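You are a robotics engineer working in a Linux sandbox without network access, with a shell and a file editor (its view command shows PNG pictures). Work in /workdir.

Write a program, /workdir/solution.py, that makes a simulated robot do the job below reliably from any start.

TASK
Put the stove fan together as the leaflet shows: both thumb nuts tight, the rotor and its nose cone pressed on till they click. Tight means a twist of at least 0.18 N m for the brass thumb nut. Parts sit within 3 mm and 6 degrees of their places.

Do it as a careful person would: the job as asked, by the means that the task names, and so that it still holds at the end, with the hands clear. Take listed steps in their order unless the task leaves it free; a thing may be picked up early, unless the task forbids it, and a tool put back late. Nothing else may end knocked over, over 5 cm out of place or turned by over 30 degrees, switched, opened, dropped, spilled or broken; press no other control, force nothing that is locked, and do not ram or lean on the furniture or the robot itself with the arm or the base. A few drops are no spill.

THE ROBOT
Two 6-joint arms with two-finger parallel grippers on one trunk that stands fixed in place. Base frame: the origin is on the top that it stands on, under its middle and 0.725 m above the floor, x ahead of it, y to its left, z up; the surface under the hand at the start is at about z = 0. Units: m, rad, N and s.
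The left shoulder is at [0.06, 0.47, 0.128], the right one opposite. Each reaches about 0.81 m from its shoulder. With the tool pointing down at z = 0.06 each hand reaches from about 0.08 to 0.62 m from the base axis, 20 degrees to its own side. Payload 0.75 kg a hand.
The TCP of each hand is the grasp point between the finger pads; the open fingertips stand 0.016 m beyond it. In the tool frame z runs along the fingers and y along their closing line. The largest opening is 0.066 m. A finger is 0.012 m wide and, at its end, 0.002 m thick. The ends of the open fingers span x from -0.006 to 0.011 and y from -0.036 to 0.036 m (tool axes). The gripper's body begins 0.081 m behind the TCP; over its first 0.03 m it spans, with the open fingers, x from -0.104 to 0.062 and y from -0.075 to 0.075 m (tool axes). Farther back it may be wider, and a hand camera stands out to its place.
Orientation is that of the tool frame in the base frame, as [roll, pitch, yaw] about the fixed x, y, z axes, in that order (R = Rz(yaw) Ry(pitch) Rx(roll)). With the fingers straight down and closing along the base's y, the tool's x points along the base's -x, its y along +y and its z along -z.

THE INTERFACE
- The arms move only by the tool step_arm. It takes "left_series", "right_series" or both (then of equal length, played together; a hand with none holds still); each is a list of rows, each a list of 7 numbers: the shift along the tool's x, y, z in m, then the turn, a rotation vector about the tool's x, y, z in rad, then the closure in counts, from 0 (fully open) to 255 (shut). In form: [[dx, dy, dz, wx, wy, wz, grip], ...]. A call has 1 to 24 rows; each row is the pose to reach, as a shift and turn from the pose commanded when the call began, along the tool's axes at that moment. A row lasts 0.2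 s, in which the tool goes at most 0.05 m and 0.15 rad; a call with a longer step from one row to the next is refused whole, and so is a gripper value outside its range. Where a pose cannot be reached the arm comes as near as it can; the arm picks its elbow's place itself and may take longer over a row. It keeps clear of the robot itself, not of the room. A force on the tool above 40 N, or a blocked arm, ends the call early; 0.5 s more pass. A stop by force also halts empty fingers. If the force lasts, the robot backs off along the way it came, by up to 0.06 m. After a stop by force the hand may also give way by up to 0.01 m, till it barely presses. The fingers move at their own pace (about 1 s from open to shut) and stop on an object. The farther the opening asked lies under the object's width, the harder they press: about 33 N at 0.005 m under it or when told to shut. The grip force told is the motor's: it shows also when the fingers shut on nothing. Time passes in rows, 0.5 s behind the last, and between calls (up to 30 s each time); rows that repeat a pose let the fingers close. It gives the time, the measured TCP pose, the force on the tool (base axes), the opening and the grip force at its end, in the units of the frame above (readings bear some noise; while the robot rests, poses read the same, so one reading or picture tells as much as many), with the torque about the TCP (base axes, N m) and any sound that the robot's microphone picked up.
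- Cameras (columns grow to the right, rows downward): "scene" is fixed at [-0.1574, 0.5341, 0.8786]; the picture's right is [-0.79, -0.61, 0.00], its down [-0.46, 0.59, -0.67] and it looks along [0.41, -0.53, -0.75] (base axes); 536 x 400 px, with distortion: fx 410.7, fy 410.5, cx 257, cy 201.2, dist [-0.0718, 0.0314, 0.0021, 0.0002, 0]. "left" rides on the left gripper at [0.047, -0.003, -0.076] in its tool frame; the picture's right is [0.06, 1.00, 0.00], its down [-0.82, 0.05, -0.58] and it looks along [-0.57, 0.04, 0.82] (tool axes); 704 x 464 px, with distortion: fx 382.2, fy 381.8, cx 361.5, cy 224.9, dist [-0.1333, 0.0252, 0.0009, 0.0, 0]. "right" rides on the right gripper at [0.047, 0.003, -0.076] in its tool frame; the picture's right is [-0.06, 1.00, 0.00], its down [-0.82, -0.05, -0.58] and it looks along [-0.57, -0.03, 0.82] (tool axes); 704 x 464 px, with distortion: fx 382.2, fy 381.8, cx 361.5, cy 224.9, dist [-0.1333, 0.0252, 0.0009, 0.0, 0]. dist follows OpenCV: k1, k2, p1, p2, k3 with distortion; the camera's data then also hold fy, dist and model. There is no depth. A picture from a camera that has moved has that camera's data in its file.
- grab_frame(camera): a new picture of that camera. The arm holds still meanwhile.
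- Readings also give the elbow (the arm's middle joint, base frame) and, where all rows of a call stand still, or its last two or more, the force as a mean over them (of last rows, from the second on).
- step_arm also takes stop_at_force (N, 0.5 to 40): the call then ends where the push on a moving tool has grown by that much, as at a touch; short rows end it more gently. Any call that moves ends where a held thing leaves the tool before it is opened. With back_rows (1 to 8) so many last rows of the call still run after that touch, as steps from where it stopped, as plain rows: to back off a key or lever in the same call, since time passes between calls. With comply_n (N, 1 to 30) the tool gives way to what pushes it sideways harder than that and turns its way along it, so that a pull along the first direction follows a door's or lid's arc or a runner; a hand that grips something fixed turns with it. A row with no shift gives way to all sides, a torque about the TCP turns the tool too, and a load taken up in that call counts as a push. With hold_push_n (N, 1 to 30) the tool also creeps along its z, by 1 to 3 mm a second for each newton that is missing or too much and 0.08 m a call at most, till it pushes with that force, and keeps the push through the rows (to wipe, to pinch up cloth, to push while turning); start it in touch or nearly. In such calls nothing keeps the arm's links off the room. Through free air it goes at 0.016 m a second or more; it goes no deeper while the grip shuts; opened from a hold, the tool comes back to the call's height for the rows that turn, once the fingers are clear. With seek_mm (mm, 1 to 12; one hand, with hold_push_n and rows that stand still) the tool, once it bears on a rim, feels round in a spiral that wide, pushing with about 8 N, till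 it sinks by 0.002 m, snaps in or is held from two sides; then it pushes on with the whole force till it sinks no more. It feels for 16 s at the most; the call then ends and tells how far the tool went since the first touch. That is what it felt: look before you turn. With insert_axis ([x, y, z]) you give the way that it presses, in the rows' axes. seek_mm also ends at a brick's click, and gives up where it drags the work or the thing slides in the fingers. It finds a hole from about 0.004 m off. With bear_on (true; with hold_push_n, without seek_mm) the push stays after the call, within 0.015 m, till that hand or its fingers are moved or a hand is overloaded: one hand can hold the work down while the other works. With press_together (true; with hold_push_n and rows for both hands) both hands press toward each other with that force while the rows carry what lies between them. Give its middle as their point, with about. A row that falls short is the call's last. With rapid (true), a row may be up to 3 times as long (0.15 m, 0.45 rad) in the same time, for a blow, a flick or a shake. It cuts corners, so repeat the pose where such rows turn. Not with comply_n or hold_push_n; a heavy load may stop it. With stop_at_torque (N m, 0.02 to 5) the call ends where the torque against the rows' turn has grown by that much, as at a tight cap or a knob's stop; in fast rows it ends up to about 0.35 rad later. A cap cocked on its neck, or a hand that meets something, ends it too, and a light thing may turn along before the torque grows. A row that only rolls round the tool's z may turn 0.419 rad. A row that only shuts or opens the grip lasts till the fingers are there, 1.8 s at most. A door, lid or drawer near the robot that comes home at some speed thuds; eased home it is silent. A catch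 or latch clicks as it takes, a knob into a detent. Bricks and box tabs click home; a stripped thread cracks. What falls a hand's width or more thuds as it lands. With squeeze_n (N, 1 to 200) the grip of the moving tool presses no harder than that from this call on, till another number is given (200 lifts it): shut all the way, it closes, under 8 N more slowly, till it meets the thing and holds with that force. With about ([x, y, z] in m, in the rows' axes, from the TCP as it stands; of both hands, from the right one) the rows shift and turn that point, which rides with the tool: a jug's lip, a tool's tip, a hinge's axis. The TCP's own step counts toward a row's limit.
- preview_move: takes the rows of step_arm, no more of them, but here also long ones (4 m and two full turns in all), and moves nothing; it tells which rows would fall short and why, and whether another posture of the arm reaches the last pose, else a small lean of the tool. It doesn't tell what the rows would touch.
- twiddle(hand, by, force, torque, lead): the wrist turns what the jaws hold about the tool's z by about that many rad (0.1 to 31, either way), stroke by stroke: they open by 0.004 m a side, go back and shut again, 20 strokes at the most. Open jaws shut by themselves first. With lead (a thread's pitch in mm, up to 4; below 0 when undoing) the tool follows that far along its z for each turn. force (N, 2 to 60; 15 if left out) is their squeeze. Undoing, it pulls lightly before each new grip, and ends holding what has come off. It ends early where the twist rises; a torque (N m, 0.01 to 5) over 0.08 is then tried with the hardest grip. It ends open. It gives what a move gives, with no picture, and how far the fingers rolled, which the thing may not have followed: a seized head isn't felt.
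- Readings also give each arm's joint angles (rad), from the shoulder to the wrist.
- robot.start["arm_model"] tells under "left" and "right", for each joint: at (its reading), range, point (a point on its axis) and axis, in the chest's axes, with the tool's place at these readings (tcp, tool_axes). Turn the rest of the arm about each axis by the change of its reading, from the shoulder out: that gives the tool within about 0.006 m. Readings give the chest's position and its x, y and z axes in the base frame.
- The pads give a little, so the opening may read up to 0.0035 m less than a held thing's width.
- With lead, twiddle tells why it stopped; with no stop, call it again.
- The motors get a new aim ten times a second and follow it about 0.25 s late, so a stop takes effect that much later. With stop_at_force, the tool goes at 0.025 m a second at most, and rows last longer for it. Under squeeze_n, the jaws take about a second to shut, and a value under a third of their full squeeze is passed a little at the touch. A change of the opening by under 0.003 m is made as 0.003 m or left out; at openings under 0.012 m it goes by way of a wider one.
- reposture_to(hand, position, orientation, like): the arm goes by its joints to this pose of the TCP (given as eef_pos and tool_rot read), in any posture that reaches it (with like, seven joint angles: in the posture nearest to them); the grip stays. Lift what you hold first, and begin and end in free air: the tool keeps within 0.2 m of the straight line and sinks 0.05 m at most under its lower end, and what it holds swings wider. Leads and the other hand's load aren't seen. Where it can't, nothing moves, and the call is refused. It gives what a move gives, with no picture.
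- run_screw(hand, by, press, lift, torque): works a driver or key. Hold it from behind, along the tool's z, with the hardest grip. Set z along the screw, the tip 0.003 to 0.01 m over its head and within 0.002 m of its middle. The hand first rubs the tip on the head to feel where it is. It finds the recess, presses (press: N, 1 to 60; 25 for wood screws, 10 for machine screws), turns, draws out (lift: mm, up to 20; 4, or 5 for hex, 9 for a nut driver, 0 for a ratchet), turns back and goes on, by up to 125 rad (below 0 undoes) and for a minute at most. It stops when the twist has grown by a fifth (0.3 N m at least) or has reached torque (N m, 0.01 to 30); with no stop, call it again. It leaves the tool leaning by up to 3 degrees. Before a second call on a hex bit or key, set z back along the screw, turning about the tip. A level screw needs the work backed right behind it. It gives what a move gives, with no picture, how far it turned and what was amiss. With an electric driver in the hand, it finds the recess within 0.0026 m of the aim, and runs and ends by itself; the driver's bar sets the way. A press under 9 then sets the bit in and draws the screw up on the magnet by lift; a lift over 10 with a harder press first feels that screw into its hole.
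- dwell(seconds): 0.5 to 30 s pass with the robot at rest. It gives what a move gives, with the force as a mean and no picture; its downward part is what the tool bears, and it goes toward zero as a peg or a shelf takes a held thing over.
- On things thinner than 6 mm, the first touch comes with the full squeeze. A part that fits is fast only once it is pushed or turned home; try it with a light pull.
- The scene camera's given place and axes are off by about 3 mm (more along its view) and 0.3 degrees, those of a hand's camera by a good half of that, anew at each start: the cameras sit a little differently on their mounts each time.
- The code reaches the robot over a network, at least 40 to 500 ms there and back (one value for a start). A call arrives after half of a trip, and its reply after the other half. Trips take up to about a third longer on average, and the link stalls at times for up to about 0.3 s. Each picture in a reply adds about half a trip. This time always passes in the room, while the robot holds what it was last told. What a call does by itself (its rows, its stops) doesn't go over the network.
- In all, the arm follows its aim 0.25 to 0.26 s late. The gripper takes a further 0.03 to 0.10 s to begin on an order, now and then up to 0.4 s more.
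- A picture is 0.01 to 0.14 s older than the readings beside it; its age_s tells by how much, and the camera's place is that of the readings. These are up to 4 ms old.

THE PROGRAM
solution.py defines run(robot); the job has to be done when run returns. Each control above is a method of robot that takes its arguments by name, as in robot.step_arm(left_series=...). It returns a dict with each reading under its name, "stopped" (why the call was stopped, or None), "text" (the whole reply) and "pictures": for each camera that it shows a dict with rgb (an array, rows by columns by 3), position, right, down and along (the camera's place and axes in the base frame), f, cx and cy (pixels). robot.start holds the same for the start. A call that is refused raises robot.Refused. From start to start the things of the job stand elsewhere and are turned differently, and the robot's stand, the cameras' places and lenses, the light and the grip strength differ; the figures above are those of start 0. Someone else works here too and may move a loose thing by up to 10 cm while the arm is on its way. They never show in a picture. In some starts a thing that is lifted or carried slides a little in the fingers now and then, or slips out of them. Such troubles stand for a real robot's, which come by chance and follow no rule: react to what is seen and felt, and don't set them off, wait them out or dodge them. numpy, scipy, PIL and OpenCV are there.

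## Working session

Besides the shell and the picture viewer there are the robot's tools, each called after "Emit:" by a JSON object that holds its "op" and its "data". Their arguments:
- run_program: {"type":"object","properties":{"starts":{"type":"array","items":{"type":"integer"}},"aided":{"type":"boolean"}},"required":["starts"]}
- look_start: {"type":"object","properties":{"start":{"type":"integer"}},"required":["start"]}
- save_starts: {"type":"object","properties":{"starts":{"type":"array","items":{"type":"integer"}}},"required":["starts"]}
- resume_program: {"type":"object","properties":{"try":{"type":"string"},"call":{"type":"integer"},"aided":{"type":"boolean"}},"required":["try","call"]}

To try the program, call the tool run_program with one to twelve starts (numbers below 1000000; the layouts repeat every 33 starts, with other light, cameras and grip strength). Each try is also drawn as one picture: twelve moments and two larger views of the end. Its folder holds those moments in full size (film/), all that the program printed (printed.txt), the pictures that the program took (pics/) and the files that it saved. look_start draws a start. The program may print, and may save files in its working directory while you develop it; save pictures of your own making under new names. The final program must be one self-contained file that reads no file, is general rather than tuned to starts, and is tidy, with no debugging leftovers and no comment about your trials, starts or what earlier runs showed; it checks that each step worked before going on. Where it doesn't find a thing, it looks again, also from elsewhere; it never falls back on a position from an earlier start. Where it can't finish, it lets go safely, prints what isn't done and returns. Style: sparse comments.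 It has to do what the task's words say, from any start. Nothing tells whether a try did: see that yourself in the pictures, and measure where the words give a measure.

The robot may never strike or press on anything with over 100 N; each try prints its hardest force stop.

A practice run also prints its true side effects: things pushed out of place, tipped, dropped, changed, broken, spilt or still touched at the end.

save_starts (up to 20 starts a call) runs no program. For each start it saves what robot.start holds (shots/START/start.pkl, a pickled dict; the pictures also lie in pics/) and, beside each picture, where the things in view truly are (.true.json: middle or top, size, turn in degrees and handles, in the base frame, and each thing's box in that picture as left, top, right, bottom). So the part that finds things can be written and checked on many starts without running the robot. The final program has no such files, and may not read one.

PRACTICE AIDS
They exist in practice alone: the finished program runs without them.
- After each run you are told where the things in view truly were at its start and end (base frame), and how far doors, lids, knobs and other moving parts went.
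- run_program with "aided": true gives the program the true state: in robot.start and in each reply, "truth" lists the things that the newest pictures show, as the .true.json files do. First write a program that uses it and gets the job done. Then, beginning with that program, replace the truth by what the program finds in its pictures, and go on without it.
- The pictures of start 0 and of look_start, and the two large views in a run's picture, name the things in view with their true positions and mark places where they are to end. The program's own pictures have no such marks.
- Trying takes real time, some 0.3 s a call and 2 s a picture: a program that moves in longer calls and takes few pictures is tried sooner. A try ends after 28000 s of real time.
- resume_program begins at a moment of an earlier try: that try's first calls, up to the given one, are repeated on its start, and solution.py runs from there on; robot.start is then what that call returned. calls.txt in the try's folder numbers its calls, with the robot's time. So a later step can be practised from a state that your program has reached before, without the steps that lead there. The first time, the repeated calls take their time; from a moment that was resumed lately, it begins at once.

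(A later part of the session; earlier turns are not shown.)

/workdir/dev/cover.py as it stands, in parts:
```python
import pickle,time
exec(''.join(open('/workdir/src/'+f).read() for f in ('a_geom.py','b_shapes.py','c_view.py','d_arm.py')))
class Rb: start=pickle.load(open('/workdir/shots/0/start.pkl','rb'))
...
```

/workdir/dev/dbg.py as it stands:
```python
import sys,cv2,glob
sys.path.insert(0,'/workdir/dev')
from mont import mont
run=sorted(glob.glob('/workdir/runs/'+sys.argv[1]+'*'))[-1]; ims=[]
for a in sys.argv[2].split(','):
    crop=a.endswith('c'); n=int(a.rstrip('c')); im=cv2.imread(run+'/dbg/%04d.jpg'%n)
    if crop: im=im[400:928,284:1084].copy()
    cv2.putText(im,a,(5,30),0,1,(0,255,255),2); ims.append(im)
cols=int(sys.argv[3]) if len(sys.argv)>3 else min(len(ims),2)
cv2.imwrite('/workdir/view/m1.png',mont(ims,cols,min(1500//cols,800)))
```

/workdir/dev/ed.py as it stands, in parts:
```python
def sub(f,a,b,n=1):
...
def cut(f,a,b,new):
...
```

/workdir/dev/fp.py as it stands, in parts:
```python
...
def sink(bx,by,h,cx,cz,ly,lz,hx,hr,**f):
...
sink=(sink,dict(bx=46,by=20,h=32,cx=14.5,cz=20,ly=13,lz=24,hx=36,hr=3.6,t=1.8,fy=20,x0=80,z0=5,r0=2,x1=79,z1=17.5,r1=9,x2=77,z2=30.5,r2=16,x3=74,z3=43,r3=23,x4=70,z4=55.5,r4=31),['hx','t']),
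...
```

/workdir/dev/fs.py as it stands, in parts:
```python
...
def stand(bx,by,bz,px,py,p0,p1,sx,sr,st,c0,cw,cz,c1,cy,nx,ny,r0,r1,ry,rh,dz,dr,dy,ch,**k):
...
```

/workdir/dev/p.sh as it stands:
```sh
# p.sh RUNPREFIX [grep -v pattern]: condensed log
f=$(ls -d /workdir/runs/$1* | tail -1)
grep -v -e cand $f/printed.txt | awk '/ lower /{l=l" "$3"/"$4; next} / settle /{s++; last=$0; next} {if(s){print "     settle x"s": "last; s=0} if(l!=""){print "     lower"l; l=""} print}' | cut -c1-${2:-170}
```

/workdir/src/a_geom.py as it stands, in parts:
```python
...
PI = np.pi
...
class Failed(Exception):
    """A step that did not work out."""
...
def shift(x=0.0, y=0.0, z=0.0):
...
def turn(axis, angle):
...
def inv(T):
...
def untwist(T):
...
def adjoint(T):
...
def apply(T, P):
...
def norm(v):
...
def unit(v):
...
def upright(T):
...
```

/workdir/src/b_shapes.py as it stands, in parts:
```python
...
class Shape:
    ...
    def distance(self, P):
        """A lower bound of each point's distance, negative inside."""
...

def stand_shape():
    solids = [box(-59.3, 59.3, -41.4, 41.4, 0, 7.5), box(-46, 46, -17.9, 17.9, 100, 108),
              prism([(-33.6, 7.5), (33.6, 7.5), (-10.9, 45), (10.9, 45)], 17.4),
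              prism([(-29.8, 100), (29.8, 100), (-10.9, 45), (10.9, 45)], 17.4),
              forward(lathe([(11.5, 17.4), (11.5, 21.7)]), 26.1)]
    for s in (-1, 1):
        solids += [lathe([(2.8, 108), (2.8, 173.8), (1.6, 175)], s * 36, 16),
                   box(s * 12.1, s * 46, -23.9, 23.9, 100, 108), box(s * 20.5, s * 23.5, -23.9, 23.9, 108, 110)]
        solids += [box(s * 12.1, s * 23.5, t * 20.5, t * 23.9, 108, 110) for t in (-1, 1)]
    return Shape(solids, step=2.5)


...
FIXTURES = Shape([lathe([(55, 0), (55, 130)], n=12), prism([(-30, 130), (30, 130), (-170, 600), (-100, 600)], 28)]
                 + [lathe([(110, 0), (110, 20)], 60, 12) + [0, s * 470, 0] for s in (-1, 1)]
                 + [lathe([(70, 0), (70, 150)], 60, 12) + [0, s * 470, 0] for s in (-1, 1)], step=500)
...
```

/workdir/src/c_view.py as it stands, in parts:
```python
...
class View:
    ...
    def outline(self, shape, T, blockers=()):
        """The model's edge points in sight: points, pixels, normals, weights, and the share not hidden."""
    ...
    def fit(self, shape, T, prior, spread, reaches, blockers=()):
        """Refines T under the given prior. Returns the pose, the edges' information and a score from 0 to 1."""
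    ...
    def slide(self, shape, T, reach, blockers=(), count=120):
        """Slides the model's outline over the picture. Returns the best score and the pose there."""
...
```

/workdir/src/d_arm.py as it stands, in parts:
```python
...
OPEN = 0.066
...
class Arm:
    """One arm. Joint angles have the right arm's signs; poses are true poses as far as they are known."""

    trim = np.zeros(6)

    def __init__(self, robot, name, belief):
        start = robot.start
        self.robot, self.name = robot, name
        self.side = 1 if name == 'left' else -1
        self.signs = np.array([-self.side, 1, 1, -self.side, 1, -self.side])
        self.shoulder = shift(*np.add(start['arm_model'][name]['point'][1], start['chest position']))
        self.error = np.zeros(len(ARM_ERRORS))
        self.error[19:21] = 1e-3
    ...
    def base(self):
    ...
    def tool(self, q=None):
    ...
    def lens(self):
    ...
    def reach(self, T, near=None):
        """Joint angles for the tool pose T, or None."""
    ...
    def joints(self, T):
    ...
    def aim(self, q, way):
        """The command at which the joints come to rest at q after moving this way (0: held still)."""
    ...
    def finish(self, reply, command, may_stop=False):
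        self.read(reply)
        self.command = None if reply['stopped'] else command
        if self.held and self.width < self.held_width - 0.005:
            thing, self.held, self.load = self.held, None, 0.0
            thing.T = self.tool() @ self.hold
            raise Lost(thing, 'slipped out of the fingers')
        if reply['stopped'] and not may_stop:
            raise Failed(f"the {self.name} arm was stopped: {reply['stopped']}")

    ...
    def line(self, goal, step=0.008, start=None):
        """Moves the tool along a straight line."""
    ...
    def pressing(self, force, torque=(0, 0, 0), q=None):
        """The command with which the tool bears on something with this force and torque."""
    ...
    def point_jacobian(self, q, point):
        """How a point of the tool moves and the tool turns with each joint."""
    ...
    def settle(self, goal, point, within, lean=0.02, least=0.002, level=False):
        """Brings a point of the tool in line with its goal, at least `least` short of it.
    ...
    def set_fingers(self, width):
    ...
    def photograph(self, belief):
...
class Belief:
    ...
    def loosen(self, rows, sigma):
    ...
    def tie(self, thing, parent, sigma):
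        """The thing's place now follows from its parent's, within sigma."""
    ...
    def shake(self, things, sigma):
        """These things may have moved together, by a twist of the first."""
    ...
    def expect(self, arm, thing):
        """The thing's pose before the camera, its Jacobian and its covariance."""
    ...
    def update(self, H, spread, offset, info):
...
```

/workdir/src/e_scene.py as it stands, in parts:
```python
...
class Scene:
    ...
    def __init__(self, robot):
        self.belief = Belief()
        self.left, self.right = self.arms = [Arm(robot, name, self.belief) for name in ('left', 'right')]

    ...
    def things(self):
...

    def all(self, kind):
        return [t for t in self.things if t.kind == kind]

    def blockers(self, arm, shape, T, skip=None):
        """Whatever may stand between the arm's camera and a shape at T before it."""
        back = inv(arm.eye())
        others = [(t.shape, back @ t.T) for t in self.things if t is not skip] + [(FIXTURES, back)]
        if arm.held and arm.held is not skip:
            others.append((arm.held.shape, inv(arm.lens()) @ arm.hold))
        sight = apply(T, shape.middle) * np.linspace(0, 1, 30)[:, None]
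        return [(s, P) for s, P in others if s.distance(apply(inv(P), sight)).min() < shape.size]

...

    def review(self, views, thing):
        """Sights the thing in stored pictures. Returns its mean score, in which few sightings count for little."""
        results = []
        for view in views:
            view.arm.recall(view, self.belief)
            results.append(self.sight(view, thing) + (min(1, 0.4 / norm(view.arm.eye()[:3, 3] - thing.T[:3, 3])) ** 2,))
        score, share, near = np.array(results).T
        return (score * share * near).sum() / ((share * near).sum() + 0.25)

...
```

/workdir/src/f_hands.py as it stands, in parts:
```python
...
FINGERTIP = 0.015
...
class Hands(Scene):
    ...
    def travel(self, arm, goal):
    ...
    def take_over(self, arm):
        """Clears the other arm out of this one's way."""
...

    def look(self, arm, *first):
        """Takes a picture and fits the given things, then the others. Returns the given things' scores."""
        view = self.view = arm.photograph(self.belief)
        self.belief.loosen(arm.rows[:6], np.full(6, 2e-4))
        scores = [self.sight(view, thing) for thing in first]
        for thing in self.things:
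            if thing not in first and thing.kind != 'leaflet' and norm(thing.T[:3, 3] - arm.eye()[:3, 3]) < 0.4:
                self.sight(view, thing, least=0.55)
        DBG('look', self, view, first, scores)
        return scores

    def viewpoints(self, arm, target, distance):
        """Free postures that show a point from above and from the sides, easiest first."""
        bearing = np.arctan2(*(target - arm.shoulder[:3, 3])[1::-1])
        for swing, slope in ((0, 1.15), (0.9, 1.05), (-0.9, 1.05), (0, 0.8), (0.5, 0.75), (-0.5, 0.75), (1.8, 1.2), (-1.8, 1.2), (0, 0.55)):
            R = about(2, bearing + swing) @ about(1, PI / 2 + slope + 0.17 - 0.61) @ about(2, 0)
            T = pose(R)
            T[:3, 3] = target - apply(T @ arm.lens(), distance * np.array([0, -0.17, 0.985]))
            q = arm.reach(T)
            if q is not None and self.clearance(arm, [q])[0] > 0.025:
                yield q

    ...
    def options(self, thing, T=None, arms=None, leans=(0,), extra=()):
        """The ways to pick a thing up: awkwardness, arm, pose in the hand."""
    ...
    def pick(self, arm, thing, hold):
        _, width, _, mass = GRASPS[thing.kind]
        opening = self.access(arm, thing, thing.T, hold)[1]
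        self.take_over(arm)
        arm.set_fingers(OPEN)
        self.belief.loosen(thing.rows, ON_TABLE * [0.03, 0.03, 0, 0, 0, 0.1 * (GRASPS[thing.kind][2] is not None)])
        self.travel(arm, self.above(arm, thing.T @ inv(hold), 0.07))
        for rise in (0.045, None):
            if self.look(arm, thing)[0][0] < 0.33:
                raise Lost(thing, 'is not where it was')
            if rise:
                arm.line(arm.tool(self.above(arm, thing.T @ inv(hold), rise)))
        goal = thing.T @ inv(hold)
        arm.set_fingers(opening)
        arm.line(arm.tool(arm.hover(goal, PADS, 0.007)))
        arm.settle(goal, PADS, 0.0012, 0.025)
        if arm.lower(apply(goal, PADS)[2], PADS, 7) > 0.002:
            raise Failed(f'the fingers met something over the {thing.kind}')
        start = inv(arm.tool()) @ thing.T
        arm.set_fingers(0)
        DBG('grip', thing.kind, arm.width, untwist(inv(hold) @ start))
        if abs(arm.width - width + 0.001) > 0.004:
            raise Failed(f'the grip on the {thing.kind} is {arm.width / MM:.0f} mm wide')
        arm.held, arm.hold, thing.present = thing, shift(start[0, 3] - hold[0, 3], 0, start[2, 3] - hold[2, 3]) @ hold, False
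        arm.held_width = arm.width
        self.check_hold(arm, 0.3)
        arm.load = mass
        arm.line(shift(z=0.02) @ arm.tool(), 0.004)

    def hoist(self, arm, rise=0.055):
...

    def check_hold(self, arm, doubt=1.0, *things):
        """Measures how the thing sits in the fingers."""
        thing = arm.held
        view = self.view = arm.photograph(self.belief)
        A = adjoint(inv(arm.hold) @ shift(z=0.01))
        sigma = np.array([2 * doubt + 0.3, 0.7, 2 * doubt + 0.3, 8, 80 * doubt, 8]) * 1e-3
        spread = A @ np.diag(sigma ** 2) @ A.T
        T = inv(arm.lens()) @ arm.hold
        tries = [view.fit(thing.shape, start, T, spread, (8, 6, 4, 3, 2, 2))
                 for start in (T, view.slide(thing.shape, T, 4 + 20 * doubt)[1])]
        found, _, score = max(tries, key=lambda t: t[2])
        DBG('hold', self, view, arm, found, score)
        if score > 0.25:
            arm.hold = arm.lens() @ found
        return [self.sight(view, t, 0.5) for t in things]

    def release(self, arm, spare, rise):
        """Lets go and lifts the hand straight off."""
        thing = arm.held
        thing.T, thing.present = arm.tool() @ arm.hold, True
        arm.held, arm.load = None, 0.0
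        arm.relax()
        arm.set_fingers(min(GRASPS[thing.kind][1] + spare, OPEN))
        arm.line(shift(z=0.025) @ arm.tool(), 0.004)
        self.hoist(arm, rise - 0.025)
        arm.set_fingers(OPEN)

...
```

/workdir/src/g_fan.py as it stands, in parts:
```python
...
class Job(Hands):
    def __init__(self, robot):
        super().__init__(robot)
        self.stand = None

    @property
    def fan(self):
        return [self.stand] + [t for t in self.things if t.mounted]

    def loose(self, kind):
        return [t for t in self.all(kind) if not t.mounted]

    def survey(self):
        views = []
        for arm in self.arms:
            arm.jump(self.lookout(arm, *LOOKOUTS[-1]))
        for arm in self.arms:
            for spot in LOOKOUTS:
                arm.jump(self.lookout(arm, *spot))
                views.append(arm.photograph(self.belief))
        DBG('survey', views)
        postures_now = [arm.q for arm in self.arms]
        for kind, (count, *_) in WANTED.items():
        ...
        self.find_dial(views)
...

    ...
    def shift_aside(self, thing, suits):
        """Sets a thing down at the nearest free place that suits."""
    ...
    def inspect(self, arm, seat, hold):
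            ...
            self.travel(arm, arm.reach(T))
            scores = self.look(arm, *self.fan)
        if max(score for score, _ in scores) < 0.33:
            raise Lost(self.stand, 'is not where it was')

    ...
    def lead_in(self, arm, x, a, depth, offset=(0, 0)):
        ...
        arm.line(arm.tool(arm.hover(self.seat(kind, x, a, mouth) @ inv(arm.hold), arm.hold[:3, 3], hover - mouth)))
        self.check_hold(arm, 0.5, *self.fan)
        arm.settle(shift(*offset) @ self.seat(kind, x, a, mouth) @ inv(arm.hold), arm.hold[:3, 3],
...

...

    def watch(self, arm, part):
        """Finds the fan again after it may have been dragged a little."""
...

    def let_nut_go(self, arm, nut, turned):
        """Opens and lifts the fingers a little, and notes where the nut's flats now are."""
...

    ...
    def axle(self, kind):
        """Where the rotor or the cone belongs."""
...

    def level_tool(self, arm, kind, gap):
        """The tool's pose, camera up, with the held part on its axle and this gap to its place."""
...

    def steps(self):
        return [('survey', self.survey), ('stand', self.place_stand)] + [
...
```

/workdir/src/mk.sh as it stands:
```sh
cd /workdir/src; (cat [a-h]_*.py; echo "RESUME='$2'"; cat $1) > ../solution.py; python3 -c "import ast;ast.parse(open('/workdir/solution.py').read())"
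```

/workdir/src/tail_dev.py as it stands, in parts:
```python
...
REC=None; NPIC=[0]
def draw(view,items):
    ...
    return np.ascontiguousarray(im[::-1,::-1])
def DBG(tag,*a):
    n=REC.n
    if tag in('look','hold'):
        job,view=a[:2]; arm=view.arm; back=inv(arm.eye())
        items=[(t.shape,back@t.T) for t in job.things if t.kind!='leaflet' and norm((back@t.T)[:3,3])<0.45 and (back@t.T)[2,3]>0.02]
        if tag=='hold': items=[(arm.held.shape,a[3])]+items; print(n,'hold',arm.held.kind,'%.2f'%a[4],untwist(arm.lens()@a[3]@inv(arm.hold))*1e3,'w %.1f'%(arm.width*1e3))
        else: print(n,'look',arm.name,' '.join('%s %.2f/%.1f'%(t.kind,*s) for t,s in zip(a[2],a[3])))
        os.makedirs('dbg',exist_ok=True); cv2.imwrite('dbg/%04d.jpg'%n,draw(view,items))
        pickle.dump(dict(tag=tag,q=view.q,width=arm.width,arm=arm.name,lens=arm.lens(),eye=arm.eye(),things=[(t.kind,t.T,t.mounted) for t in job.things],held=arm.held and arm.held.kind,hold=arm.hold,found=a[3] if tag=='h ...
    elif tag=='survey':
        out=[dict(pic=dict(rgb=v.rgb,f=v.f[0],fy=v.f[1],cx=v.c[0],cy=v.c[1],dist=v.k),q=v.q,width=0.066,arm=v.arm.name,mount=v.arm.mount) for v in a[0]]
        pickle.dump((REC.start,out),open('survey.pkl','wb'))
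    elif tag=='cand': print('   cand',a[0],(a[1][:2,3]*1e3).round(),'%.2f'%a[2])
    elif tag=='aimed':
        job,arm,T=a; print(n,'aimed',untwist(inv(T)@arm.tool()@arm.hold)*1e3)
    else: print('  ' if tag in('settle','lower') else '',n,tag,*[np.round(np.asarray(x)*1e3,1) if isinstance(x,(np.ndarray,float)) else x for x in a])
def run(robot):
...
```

View /workdir/runs/021_start12/film.png

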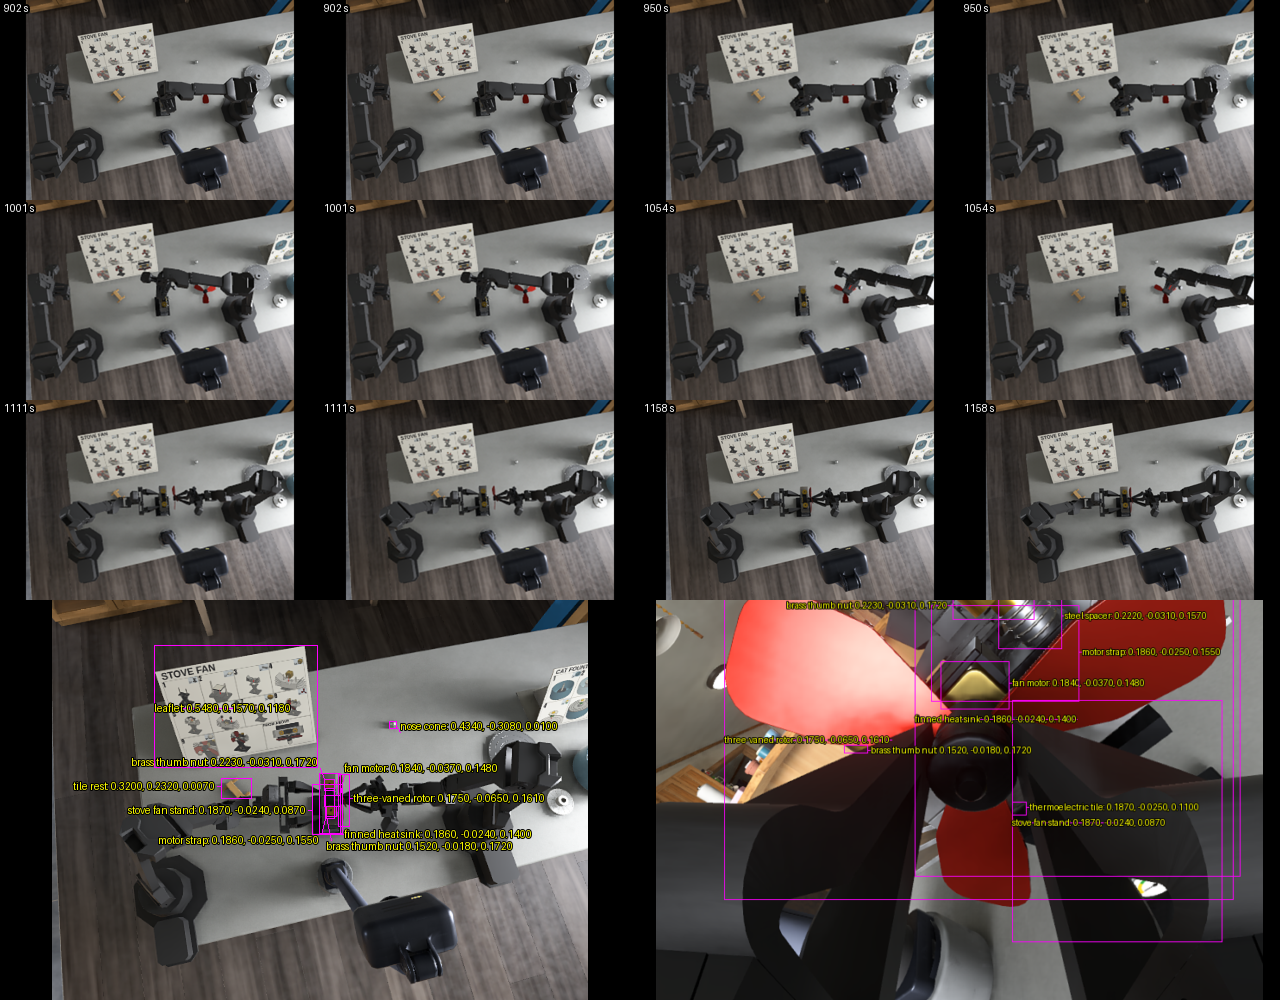

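```bash
cd /workdir/dev; python3 dbg.py 021 686,690,692,696 2; tail -5 /workdir/runs/021_start12/calls.txt | cut -c1-200
```

```text
726 1150.7 s step_arm
727 1152.7 s step_arm
728 1154.7 s step_arm
729 1156.7 s step_arm
730 1158.4 s step_arm
```

View /workdir/view/m1.png

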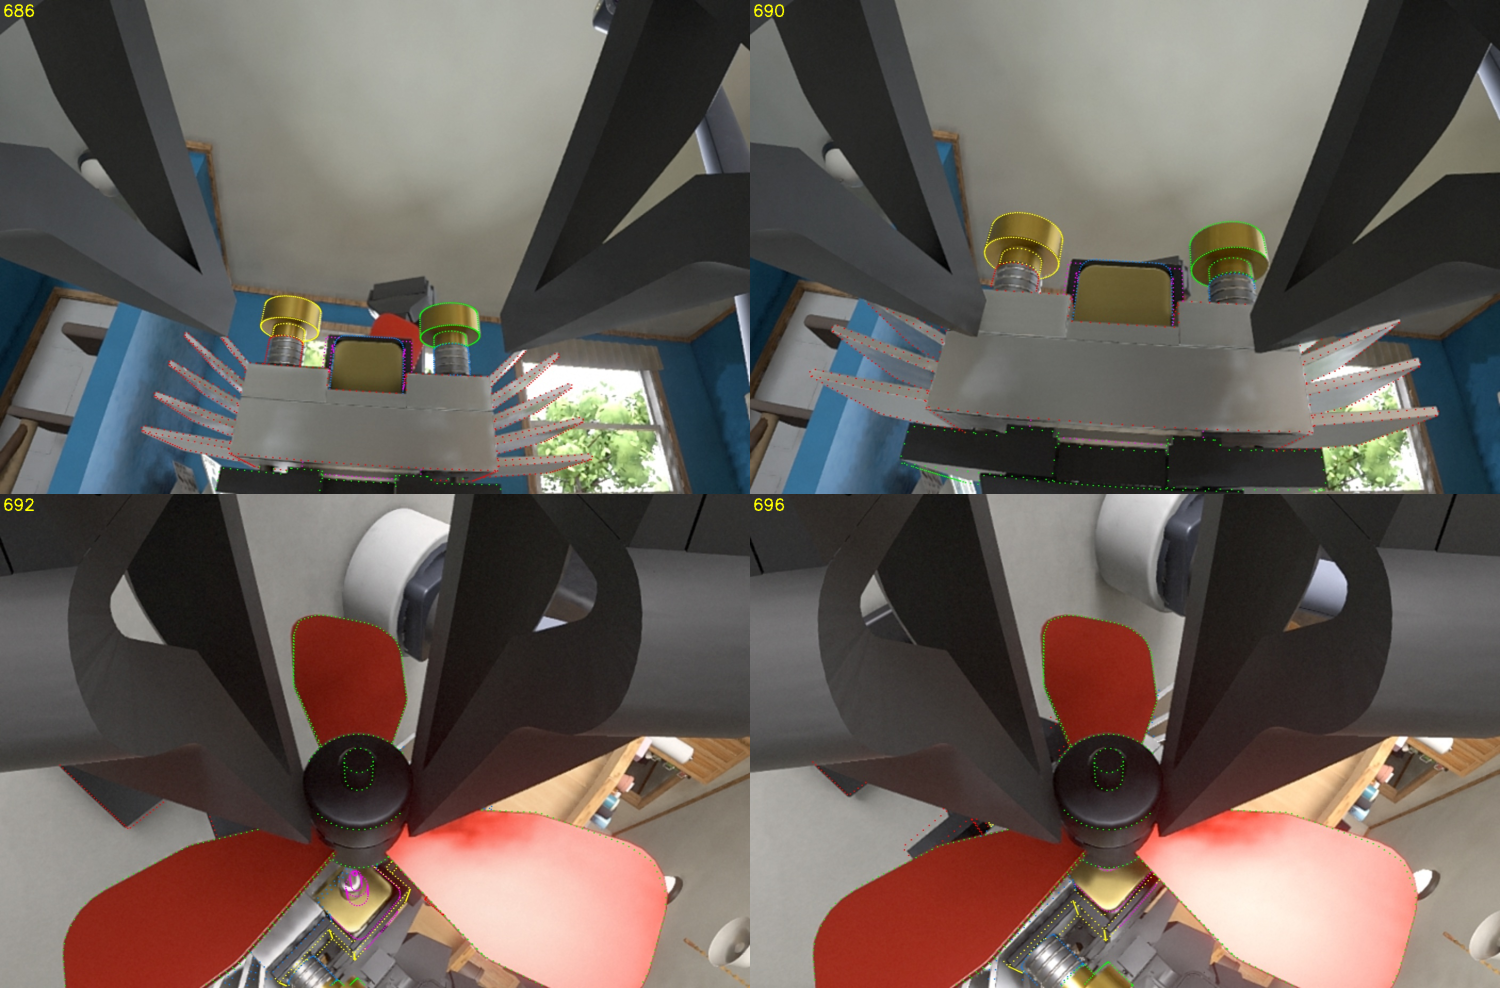

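```bash
cd /workdir; for r in 015 016 017; do echo "--- $r"; sh dev/p.sh $r 150 | grep -E -e '=====' -e ' (in|seated|result|aimed|grip) ' -e '^ +lower' | head -62; done | head -110; cat dev/ed.py
```

```text
--- 015
===== 0 survey call 0
===== 1 stand call 42
     lower 5.9/-3.5 2.2/-0.9 0.7/-0.8 0.7/0.7 0.2/1.6
 58 grip sink 39.6 [ 0.3  2.  -0.2  1.  -3.   2.4]
     lower 10.8/-3.0 7.3/-4.1 5.2/0.7 4.6/5.7
     lower 7.9/-3.2 4.6/1.8 1.4/2.8 -1.3/-1.2
 85 grip stand 35.9 [-3.   1.3  1.3 10.1 26.8  1.1]
     lower 11.5/-4.7 6.0/1.1 6.1/10.5
===== 2 tile call 98
     lower 5.8/-3.2 2.2/-0.1 -0.8/-3.4
 118 grip tile 38.8 [-1.1  0.4  0.8 -1.9  8.8  6.9]
137 aimed [-0.2  0.2  3.7 -3.8  9.9  2.2]
     lower 9.7/-4.0 4.0/0.5 4.1/3.7 4.1/10.2
 140 in tile 4.1
 140 seated tile [-0.  -0.3  0.1  0.  -4.3  0.4]
 146 result tile [-0.3  0.5  1.1 -8.3  1.  -0.8]
===== 3 sink call 146
     lower 4.7/-2.9 2.1/1.0 -0.5/-2.2
 164 grip sink 39.6 [-0.5  0.5  0.5 -4.1  0.8 -1.6]
189 aimed [ 0.3  0.9 -6.4 -8.4 -0.  -0.7]
     lower -0.4/-4.2
 189 in sink -0.4
     lower 6.6/-4.2 4.5/2.1 4.5/9.3
 192 seated sink [  1.5  -0.5   0.5 -12.7  -6.1  -3.5]
 198 result sink [ 0.7 -0.5  1.1  9.9 18.1 -2.1]
===== 4 motor call 198
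     lower 3.1/-4.4 3.0/-0.0 2.5/3.7 0.5/4.6 -3.7/-1.4
 217 grip motor 27.0 [-0.7 -0.1  3.7 -3.7 -0.2  5.4]
249 aimed [ 0.1  0.5  1.3 -4.5 -1.8  2.9]
     lower 7.3/-4.0 5.3/3.2 4.0/9.3
 251 in motor 4.0
 251 seated motor [0.2 0.2 3.  1.3 0.2 1. ]
 257 result motor [-0.2 -1.3  2.4 19.  -5.1 -3.5]
===== 5 strap call 257
     lower 7.7/-2.9 4.0/-1.9 1.6/0.8 -0.6/-2.1
 277 grip strap 34.3 [ 0.5 -1.4  0.6 -2.2  0.2  2.8]
293 aimed [ 0.3 -0.4  4.6 15.3  0.9 -0.4]
     lower 10.6/-4.0 3.6/-1.6 2.5/3.8 -3.5/-4.8
 296 in strap -3.5
     lower 7.8/-4.0 4.4/-0.6 4.1/5.6 4.0/11.2
 300 seated strap [ -0.    1.4   0.  -11.8  -0.8  -2. ]
 306 result strap [ 0.3  0.5  0.5 -4.7  7.8 -2.8]
===== 6 spacer call 306
     lower 6.0/-2.2 5.1/3.1 4.0/2.3 2.7/0.7 1.3/0.7 0.1/0.1
 327 grip spacer 13.3 [-1.   0.2 -0.1  0.5  2.1  0.9]
340 aimed [ -0.7   0.1   2.1 -11.7  -9.7   3.5]
     lower 8.1/-4.1 0.1/-2.1
 341 in spacer 0.1
     lower 8.7/-4.1 5.1/0.8 4.8/4.1 4.6/7.8 4.5/12.0
 346 seated spacer [-0.6 -0.4  0.5 17.6  0.7 -4.1]
 352 result spacer [ 0.1 -0.3  1.   6.6  1.6  0. ]
===== 7 spacer call 352
     lower 7.3/-2.6 5.3/0.4 3.7/2.5 3.2/6.8
  File "solution.py", line 1379, in run
  File "solution.py", line 1318, in <lambda>
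  File "solution.py", line 1301, in fit_part
  File "solution.py", line 1282, in bring
  File "solution.py", line 1068, in pick
--- 016
===== 7 spacer call 352
     lower 7.4/0.0 3.9/-0.3 1.5/2.8 0.3/2.3
 371 grip spacer 13.6 [-0.1  0.1 -0.3  1.4  4.8 -6.2]
382 aimed [ 0.2 -0.9  3.5  5.2 -9.6 -1.5]
     lower 9.5/0.0 4.9/5.6 -0.2/3.1
 384 in spacer -0.2
     lower 6.0/0.0 5.7/9.1 5.5/15.0
 387 seated spacer [-0.5  0.6  1.5 -8.3  3.3 -2.8]
 393 result spacer [-0.3  0.3  1.1 -2.3 -0.9  0.1]
===== 8 nut call 393
     lower 7.4/0.0 1.8/0.2 1.8/2.9 1.7/5.6 -2.1/0.4
 411 grip nut 23.3 [ 0.8  1.   2.1 10.9 -5.5 -3.1]
420 aimed [ 0.4 -0.9  5.4 11.9  7.1  2.4]
     lower 13.4/0.0 7.3/5.3 4.3/7.9 4.4/14.6
 423 in nut 4.4
424 aimed [-0.8 -0.2  7.5  0.2 -5.   2.1]
  File "solution.py", line 1409, in run
  File "solution.py", line 1350, in <lambda>
    ('nut', lambda x=x: self.screw_on(x)) for x in (STUD, -STUD)]
  File "solution.py", line 1344, in screw_on
--- 017
===== 8 nut call 393
     lower 7.1/0.0 2.0/1.1 2.0/4.8 -1.9/-0.0
 410 grip nut 23.2 [ 1.2  0.5  1.9  7.8 -3.3  1.2]
419 aimed [ 0.1 -0.8  3.7 10.4  6.9  0.1]
     lower 11.7/0.0 4.5/2.1 4.5/9.2 4.6/14.9
 422 in nut 4.6
     lower -1.6/0.0
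     lower 0.5/0.0
     lower 0.1/0.0
     lower 0.9/0.0 0.1/0.1
     lower -1.2/0.0
     lower -1.7/0.0
     lower -0.5/0.0
     lower -0.2/0.0
   [528] stopped in row 3 (right hand): the held thing left the tool; the commanded pose is now the measured one
  File "solution.py", line 1438, in run
  File "solution.py", line 1379, in <lambda>
    ('nut', lambda x=x: self.screw_on(x)) for x in (STUD, -STUD)]
  File "solution.py", line 1353, in screw_on
  File "solution.py", line 623, in roll
  File "solution.py", line 581, in finish
<run_path>.Failed: the right arm was stopped: stopped in row 3 (right hand): the held thing left the tool; the commanded pose is now the measured one
def sub(f,a,b,n=1):
    f='/workdir/src/'+f; s=open(f).read(); assert a in s,(f,a); open(f,'w').write(s.replace(a,b,n))
def cut(f,a,b,new):
    f='/workdir/src/'+f; s=open(f).read(); i=s.index(a); j=s.index(b,i+1) if b else len(s); open(f,'w').write(s[:i]+new+s[j:])
```

```bash
cd /workdir/dev; cat > e1.py <<'EOF'
from ed import sub,cut
sub('b_shapes.py','''def stand_shape():''','''class Assembly(Shape):
    """A base shape with other shapes fixed on it."""

    def __init__(self, base, others):
        parts = [(base, np.eye(4))] + others
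        self.P = np.vstack([apply(T, s.P) for s, T in parts])
        self.D, self.n1, self.n2 = np.hstack([np.stack([s.D, s.n1, s.n2]) @ T[:3, :3].T for s, T in parts])
        self.smooth, self.weight = np.hstack([s.smooth for s, _ in parts]), np.hstack([s.weight for s, _ in parts])
        self.planes = np.vstack([s.planes @ inv(T) for s, T in parts])
        starts = np.cumsum([0] + [len(s.planes) for s, _ in parts])
        self.first = np.hstack([s.first + start for (s, _), start in zip(parts, starts)])
        self.middle, self.radius = base.middle, base.radius
        self.size = norm(self.P - self.middle).max()


def stand_shape():''')
cut('e_scene.py','    def blockers(','    def review(','''    def blockers(self, arm, shape, T, skip=()):
        """Whatever may stand between the arm's camera and a shape at T before it."""
        back = inv(arm.eye())
        others = [(t.shape, back @ t.T) for t in self.things if t not in skip] + [(FIXTURES, back)]
        if arm.held:
            others.append((arm.held.shape, inv(arm.lens()) @ arm.hold))
        sight = apply(T, shape.middle) * np.linspace(0, 1, 30)[:, None]
        return [(s, P) for s, P in others if s.distance(apply(inv(P), sight)).min() < shape.size]

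    def sight(self, view, thing, least=0.33, riders=()):
        """Fits a thing, with what rides on it, in a picture and learns from a good fit. Returns the score and the share in sight."""
        T, H, spread = self.belief.expect(view.arm, thing)
        shape, middle = thing.shape, apply(T, thing.shape.middle)
        if middle[2] < 0.03 or norm(middle) > 0.6 + shape.size:
            return 0.0, 0.0
        if riders:
            shape = Assembly(shape, [(t.shape, inv(thing.T) @ t.T) for t in riders])
            spread = spread + np.diag(4 * thing.roughness) ** 2
        blockers = self.blockers(view.arm, shape, T, [thing, *riders])
        weight, share = view.outline(shape, T, blockers)[3:]
        if share < 0.25 and weight.sum() < 60:
            return 0.0, 0.0
        scale = view.f[0] / middle[2]
        across = np.eye(3) - np.outer(unit(middle), unit(middle))
        blur = scale * np.sqrt(np.linalg.eigvalsh(across @ T[:3, :3] @ spread[:3, :3] @ T[:3, :3].T @ across)[-1])
        swing = scale * shape.size * np.sqrt(np.trace(spread[3:, 3:]))
        start = view.slide(shape, T, 3 * blur + 2, blockers)[1] if blur > 1.2 else T
        wide = min(max(swing, 0.1 * blur, 3), 9)
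        found, info, score = view.fit(shape, start, T, spread, np.geomspace(wide, 2, 3 + int(wide > 3) * 3), blockers)
        offset = untwist(inv(T) @ found)
        if offset @ np.linalg.solve(spread, offset) > 40:
            score /= 2
        elif score > least:
            self.belief.update(H, spread, offset, info)
        return score, share

    def study(self, view, *first):
        """Fits the fan as a whole, the given things, then the others nearby. Returns the given things' scores."""
        eye, scores = view.arm.eye()[:3, 3], {}
        near = [t for t in self.things if t.kind != 'leaflet' and norm(t.T[:3, 3] - eye) < 0.4]
        if self.stand in near and self.fan[1:]:
            scores[self.stand] = self.sight(view, self.stand, 0.33 if self.stand in first else 0.5, self.fan[1:])[0]
        for thing in [*first] + [t for t in near if t not in first]:
            scores.setdefault(thing, self.sight(view, thing, 0.33 if thing in first else 0.5)[0])
        DBG('study', self, view, scores)
        return [scores[thing] for thing in first]

''')
sub('e_scene.py','''        self.left, self.right = self.arms''','''        self.stand = None
        self.left, self.right = self.arms''')
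sub('e_scene.py','''    def all(self, kind):
        return [t for t in self.things if t.kind == kind]
''','''    @property
    def fan(self):
        return [self.stand] + [t for t in self.things if t.mounted]

    def all(self, kind):
        return [t for t in self.things if t.kind == kind]

    def loose(self, kind):
        return [t for t in self.all(kind) if not t.mounted]
''')
cut('g_fan.py','    def __init__(self, robot):','    def survey(','')
cut('f_hands.py','    def look(','    def viewpoints(','''    def look(self, arm, *first):
        """Takes a picture. Returns the least score of the given things."""
        self.belief.loosen(arm.rows[:6], np.full(6, 2e-4))
        self.view = arm.photograph(self.belief)
        if arm.held:
            self.measure_hold(arm, 0.5)
        return min(self.study(self.view, *first), default=1)

''')
cut('f_hands.py','    def check_hold(','    def release(','''    def check_hold(self, arm, doubt=1.0):
        self.view = arm.photograph(self.belief)
        self.measure_hold(arm, doubt)

    def measure_hold(self, arm, doubt):
        """Finds in the latest picture how the thing sits in the fingers."""
        view, shape = self.view, arm.held.shape
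        A = adjoint(inv(arm.hold) @ shift(z=0.01))
        sigma = np.array([2 * doubt + 0.3, 0.7, 2 * doubt + 0.3, 8, 80 * doubt, 8]) * 1e-3
        spread = A @ np.diag(sigma ** 2) @ A.T
        T = inv(arm.lens()) @ arm.hold
        tries = [view.fit(shape, start, T, spread, (8, 6, 4, 3, 2, 2)) for start in (T, view.slide(shape, T, 4 + 20 * doubt)[1])]
        found, _, score = max(tries, key=lambda t: t[2])
        DBG('hold', self, view, arm, found, score)
        if score > 0.25:
            arm.hold = arm.lens() @ found

''')
sub('f_hands.py','self.look(arm, thing)[0][0] < 0.33','self.look(arm, thing) < 0.33',2)
sub('g_fan.py','''            scores = self.look(arm, *self.fan)
        if max(score for score, _ in scores) < 0.33:''','''            score = self.look(arm, self.stand)
        if score < 0.33:''')
sub('g_fan.py','self.check_hold(arm, 0.5, *self.fan)','self.look(arm, self.stand)')
sub('g_fan.py','        self.look(arm, *self.fan)\n','        self.look(arm, self.stand, thing)\n')
cut('g_fan.py','    def watch(','    def let_nut_go(','''    def watch(self, arm, *parts):
        """Finds the fan again after it may have been dragged a little."""
        self.belief.shake(self.fan, np.array([2, 2, 0, 0, 0, 30]) * 1e-3)
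        return self.look(arm, self.stand, *parts)

''')
sub('d_arm.py','''        self.command = None if reply['stopped'] else command
''','''        self.command = None if reply['stopped'] else command
        self.clicked |= any(sound in line for line in reply['text'].splitlines() if 'heard' in line for sound in ('snap', 'click'))
''')
sub('d_arm.py','''    trim = np.zeros(6)
''','''    trim, clicked = np.zeros(6), False
''')
cut('g_fan.py','    def level_tool(','    def steps(','''    def level_tool(self, kind, hold, gap):
        """The tool's pose, camera aslant, with the part on its axle and this gap to its place."""
        x = inv(hold)[:3, 0]
        return self.axle(kind) @ shift(z=gap) @ turn(2, 0.8 - np.arctan2(x[1], x[0])) @ inv(hold)

    def back_up(self):
        """Sets the left fingertips just behind the sink."""
        arm = self.left
        arm.set_fingers(OPEN)

        def behind(gap):
            return upright(self.stand.T) @ shift(0, 0.02 + FINGERTIP + gap, 0.14) @ turn(0, PI / 2) @ turn(2, -PI / 2)
        self.travel(arm, arm.reach(behind(0.06)))
        for gap in (0.025, 0.008, 0.002):
            self.look(arm, self.stand)
            arm.line(behind(gap), 0.2 * gap + 0.001)

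    def gap(self, kind, touched=True):
        """How far the part in the right hand is from its place, by new pictures."""
        arm = self.right
        if touched:
            self.belief.shake(self.fan, np.array([1, 2, 0, 10, 0, 10]) * 1e-3)
            self.look(self.left, self.stand)
        self.look(arm, self.stand)
        off = (inv(self.axle(kind)) @ arm.tool() @ arm.hold)[:3, 3]
        DBG('gap', kind, off)
        return off[2]

    def both(self, commands, rows):
        series = {}
        for arm, command in zip(self.arms, commands):
            series.update(arm.series(list(np.linspace(arm.command, command, rows + 1)[1:]) + [command] * 3))
        reply = self.left.robot.step_arm(**series)
        for arm, command in zip(self.arms, commands):
            arm.finish(reply, command, may_stop=True)
        return reply

    def squeeze(self, goal):
        """Presses with the right hand against the left, harder and harder, till it clicks."""
        along, force = goal[:3, 2], 0
        held = [self.left.q, self.right.joints(goal)]
        while force < 40:
            force += 3 if force < 12 else 1.5
            reply = self.both([arm.pressing(-arm.side * force * along, q=q) for arm, q in zip(self.arms, held)], 3)
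            DBG('squeeze', force, np.array(reply['left_mean force']) / 1e3, np.array(reply['right_mean force']) / 1e3, untwist(inv(goal) @ self.right.tool()), self.left.tool()[:3, 3] - self.left.tool(held[0])[:3, 3], self.right.width)
            DBG('gains', self)
            if reply['stopped']:
                raise Failed(f"the press was stopped: {reply['stopped']}")
            if self.right.clicked or max(norm(reply[arm.name + '_force']) for arm in self.arms) > 33:
                break
        self.both([arm.aim(arm.q, 0) for arm in self.arms], 8)

    def press_on(self, kind):
        arm, part = self.right, self.loose(kind)[0]
        depth = {'rotor': 0.0144, 'cone': 0.0074}[kind]
        if not self.options(part, arms=[arm]):
            self.shift_aside(part, lambda T: self.options(part, T, [arm]))
        hold = self.options(part, arms=[arm])[0][2]
        self.take_over(arm)
        arm.set_fingers(OPEN)
        self.travel(arm, arm.reach(self.level_tool(kind, hold, depth + 0.045)))
        self.watch(arm)
        arm.line(self.level_tool(kind, hold, depth + 0.012))
        self.look(arm, self.stand)
        arm.line(self.level_tool(kind, hold, depth + 0.045))
        self.pick(arm, part, hold)
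        self.hoist(arm)
        self.travel(arm, arm.reach(self.level_tool(kind, arm.hold, depth + 0.045)))
        self.back_up()
        for standoff in (0.02, 0.004):
            self.gap(kind, False)
            arm.line(self.level_tool(kind, arm.hold, depth + standoff))
        arm.clicked = False
        for attempt in range(5):
            self.gap(kind, attempt > 0)
            goal = self.level_tool(kind, arm.hold, depth + 0.003)
            arm.settle(goal, arm.hold[:3, 3], 0.0006, 0.02, -0.002, True)
            arm.line(arm.tool() @ shift(z=0.009), 0.0015)
            gap = self.gap(kind)
            if gap < depth - 0.003:
                break
            arm.line(goal)
        else:
            raise Failed(f'the {kind} does not go on')
        self.squeeze(arm.tool() @ shift(z=gap))
        DBG('clicked', arm.clicked)
        self.gap(kind)
        part.T, part.present, part.mounted = arm.tool() @ arm.hold, True, True
        arm.held, arm.load = None, 0.0
        self.belief.tie(part, self.stand, np.array([0.7, 0.7, 2, 15, 15, 100 * (kind == 'rotor')]) * 1e-3)
        arm.set_fingers(0.045)
        for hand in self.arms[::-1]:
            hand.line(hand.tool() @ shift(z=-0.045))
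        arm.set_fingers(OPEN)
        self.belief.shake(self.fan, np.array([1, 2, 0, 10, 0, 10]) * 1e-3)
        self.watch(arm, part)
        DBG('pressed', (inv(self.axle(kind)) @ part.T)[:3, 3])

''')
cut('tail_dev.py','def DBG(','    elif tag==\'survey\'','''def DBG(tag,*a):
    n=REC.n
    if tag in('study','hold'):
        job,view=a[:2]; arm=view.arm; back=inv(arm.eye())
        items=[(t.shape,back@t.T) for t in job.things if t.kind!='leaflet' and norm((back@t.T)[:3,3])<0.45 and (back@t.T)[2,3]>0.02]
        if tag=='hold': items=[(arm.held.shape,a[3])]+items; print(n,'hold',arm.held.kind,'%.2f'%a[4],untwist(arm.lens()@a[3]@inv(arm.hold))*1e3,'w %.1f'%(arm.width*1e3))
        else:
            if arm.held: items=[(arm.held.shape,inv(arm.lens())@arm.hold)]+items
            print(n,'look',arm.name,' '.join('%s %.2f'%(t.kind,s) for t,s in a[2].items() if s))
        os.makedirs('dbg',exist_ok=True); cv2.imwrite('dbg/%04d.jpg'%n,draw(view,items))
        pickle.dump(dict(tag=tag,q=view.q,width=arm.width,arm=arm.name,lens=arm.lens(),eye=arm.eye(),things=[(t.kind,t.T,t.mounted) for t in job.things],held=arm.held and arm.held.kind,hold=arm.hold,found=a[3] if tag=='hold' else None),open('dbg/%04d.pkl'%n,'wb'))
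    elif tag=='gains':
        for arm in a[0].arms:
            W=np.r_[arm.reply[arm.name+'_force'],arm.reply[arm.name+'_ft_torque']]
            print('      gains',arm.name,(arm.command-arm.aim(arm.q,0))*1e3,np.round(-W@arm.point_jacobian(arm.q,np.zeros(3)),2).tolist())
''')
EOF
python3 e1.py; cd ../src; sh mk.sh tail_dev.py /workdir/runs/021_start12/ck13.pkl
```

```text
(no output)
```

Emit:
{"op": "resume_program", "data": {"try": "021_start12", "call": 662, "aided": true}}

```text
start 12: the program ran to its end; ended at 1160 s after 70 calls; force stops 1, the hardest at 43 N; side effects: sf sink is still touched; sf rotor is still touched; picture: runs/022_start12/film.png
truly, at the start (base frame, m): stove fan stand middle [0.192, -0.126, 0.087], turned -87.0 degrees; thermoelectric tile middle [0.321, 0.231, 0.016], turned -61.0 degrees; finned heat sink middle [0.184, 0.074, 0.028], turned -142.0 degrees; fan motor middle [0.375, 0.021, 0.014], turned -122.0 degrees; motor strap middle [0.03, 0.155, 0.009], turned 104.0 degrees; steel spacer middle [0.226, 0.35, 0.007], turned -153.0 degrees; steel spacer middle [0.307, -0.435, 0.007], turned -101.0 degrees; brass thumb nut middle [0.32, -0.106, 0.008], turned -92.0 degrees; brass thumb nut middle [0.375, -0.085, 0.008], turned -28.0 degrees; three-vaned rotor middle [0.227, -0.315, 0.016], turned -164.0 degrees; nose cone middle [0.434, -0.308, 0.01], turned -63.0 degrees; tile rest middle [0.321, 0.231, 0.007], turned -61.0 degrees
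truly, at the end (base frame, m): stove fan stand middle [0.197, -0.016, 0.087], turned -10.0 degrees; thermoelectric tile middle [0.197, -0.016, 0.11], turned -100.0 degrees; finned heat sink middle [0.196, -0.016, 0.14], turned -9.0 degrees; fan motor middle [0.195, -0.028, 0.147], turned -9.0 degrees; motor strap middle [0.196, -0.016, 0.155], turned 171.0 degrees; steel spacer middle [0.232, -0.022, 0.157], turned -123.0 degrees; steel spacer middle [0.161, -0.01, 0.157], turned -108.0 degrees; brass thumb nut middle [0.161, -0.01, 0.172], turned -57.0 degrees; brass thumb nut middle [0.232, -0.022, 0.172], turned -92.0 degrees; three-vaned rotor middle [0.187, -0.066, 0.165], turned 2.0 degrees; nose cone middle [0.434, -0.308, 0.01], turned -63.0 degrees; tile rest middle [0.32, 0.232, 0.007], turned -61.0 degrees; leaflet middle [0.548, 0.157, 0.118], turned -92.0 degrees
-6.1] [ 2.4 -7.3  4.5 12.3 -4.4 -9.8] 1.1
   719 settle [-1.1 -0.2 -1.2 -3.8 -6.6 -1. ] [ 0.4 -7.1  4.2 -3.2  9.8  1.2] 1.2
   720 settle [-0.1 -0.2 -1.3 -4.4 -0.9 -0.4] [ 1.4 -7.3  4.8  3.2  6.6 -0.8] 1.3
722 look left stand 0.63 sink 0.58 motor 0.78 nut 0.78 nut 0.76 spacer 0.53 spacer 0.94
723 hold rotor 0.75 [-0.   0.  -0.   5.7 -1.  -1.4] w 22.7
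723 look right stand 0.65 strap 0.45 spacer 0.68
 723 gap rotor [ 1.   0.4 12.5]
725 look left stand 0.64 sink 0.61 motor 0.79 nut 0.81 nut 0.77 spacer 0.55 spacer 0.93
726 hold rotor 0.75 [-0.   0.   0.   0.3 -0.4  0.2] w 22.7
726 look right stand 0.72 motor 0.73 strap 0.49 spacer 0.76
 726 gap rotor [-1.2 -2.7 17.7]
   726 settle [ -2.8   1.   -0.3   3.3 -11.4   4.3] [ -5.5   6.3   0.1 -17.   -2.5   8.7] 0.3
   727 settle [ 0.7  0.2 -0.   3.4  6.6  2. ] [ -0.5   5.7   0.3   3.8 -12.3  -1.4] 0.0
   728 settle [-0.4  0.1  0.   3.4  2.  -2.4] [ 0.   5.5  0.3  0.4 -9.3 -4.4] -0.0
730 look left stand 0.63 sink 0.57 motor 0.79 nut 0.80 nut 0.76 spacer 0.56 spacer 0.90
731 hold rotor 0.66 [ -0.1   0.1  -0.1   7.8 -52.1 -14.8] w 22.7
731 look right stand 0.65 strap 0.63 nut 0.54 spacer 0.63
 731 gap rotor [ 1.1 -0.6 10.8]
   [732] stops so far: 1, the hardest at 43 N
   [732] stopped in row 5 (right hand): the force on the tool passed its limit at 43 N (the readings are from after the stop); the commanded pose is now the measured one
 732 squeeze 3 [ 1.8 27.4  2.5] [ -7.4 -38.6   4.7] [ 3.3 -1.9 -6.8  3.   8.7 -3.3] [1.8 1.9 0.5] 22.8
Traceback (most recent call last):
  File "solution.py", line 1626, in run
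    try: step()
         ~~~~^^
  File "solution.py", line 1561, in <lambda>
    ('tight', lambda k=k, t=t: self.tighten(k, t)) for k, t in ((1, 0.2), (0, 0.31), (1, 0.31))] + [(kind, lambda kind=kind: self.press_on(kind)) for kind in ('rotor', 'cone')]
                                                                                                                             ~~~~~~~~~~~~~^^^^^^
  File "solution.py", line 1542, in press_on
    self.squeeze(arm.tool() @ shift(z=gap))
    ~~~~~~~~~~~~^^^^^^^^^^^^^^^^^^^^^^^^^^^
  File "solution.py", line 1503, in squeeze
    DBG('gains', self)
    ~~~^^^^^^^^^^^^^^^
  File "solution.py", line 1600, in DBG
    print('      gains',arm.name,(arm.command-arm.aim(arm.q,0))*1e3,np.round(-W@arm.point_jacobian(arm.q,np.zeros(3)),2).tolist())
                                  ~~~~~~~~~~~^~~~~~~~~~~~~~~~~
TypeError: unsupported operand type(s) for -: 'NoneType' and 'float'
```

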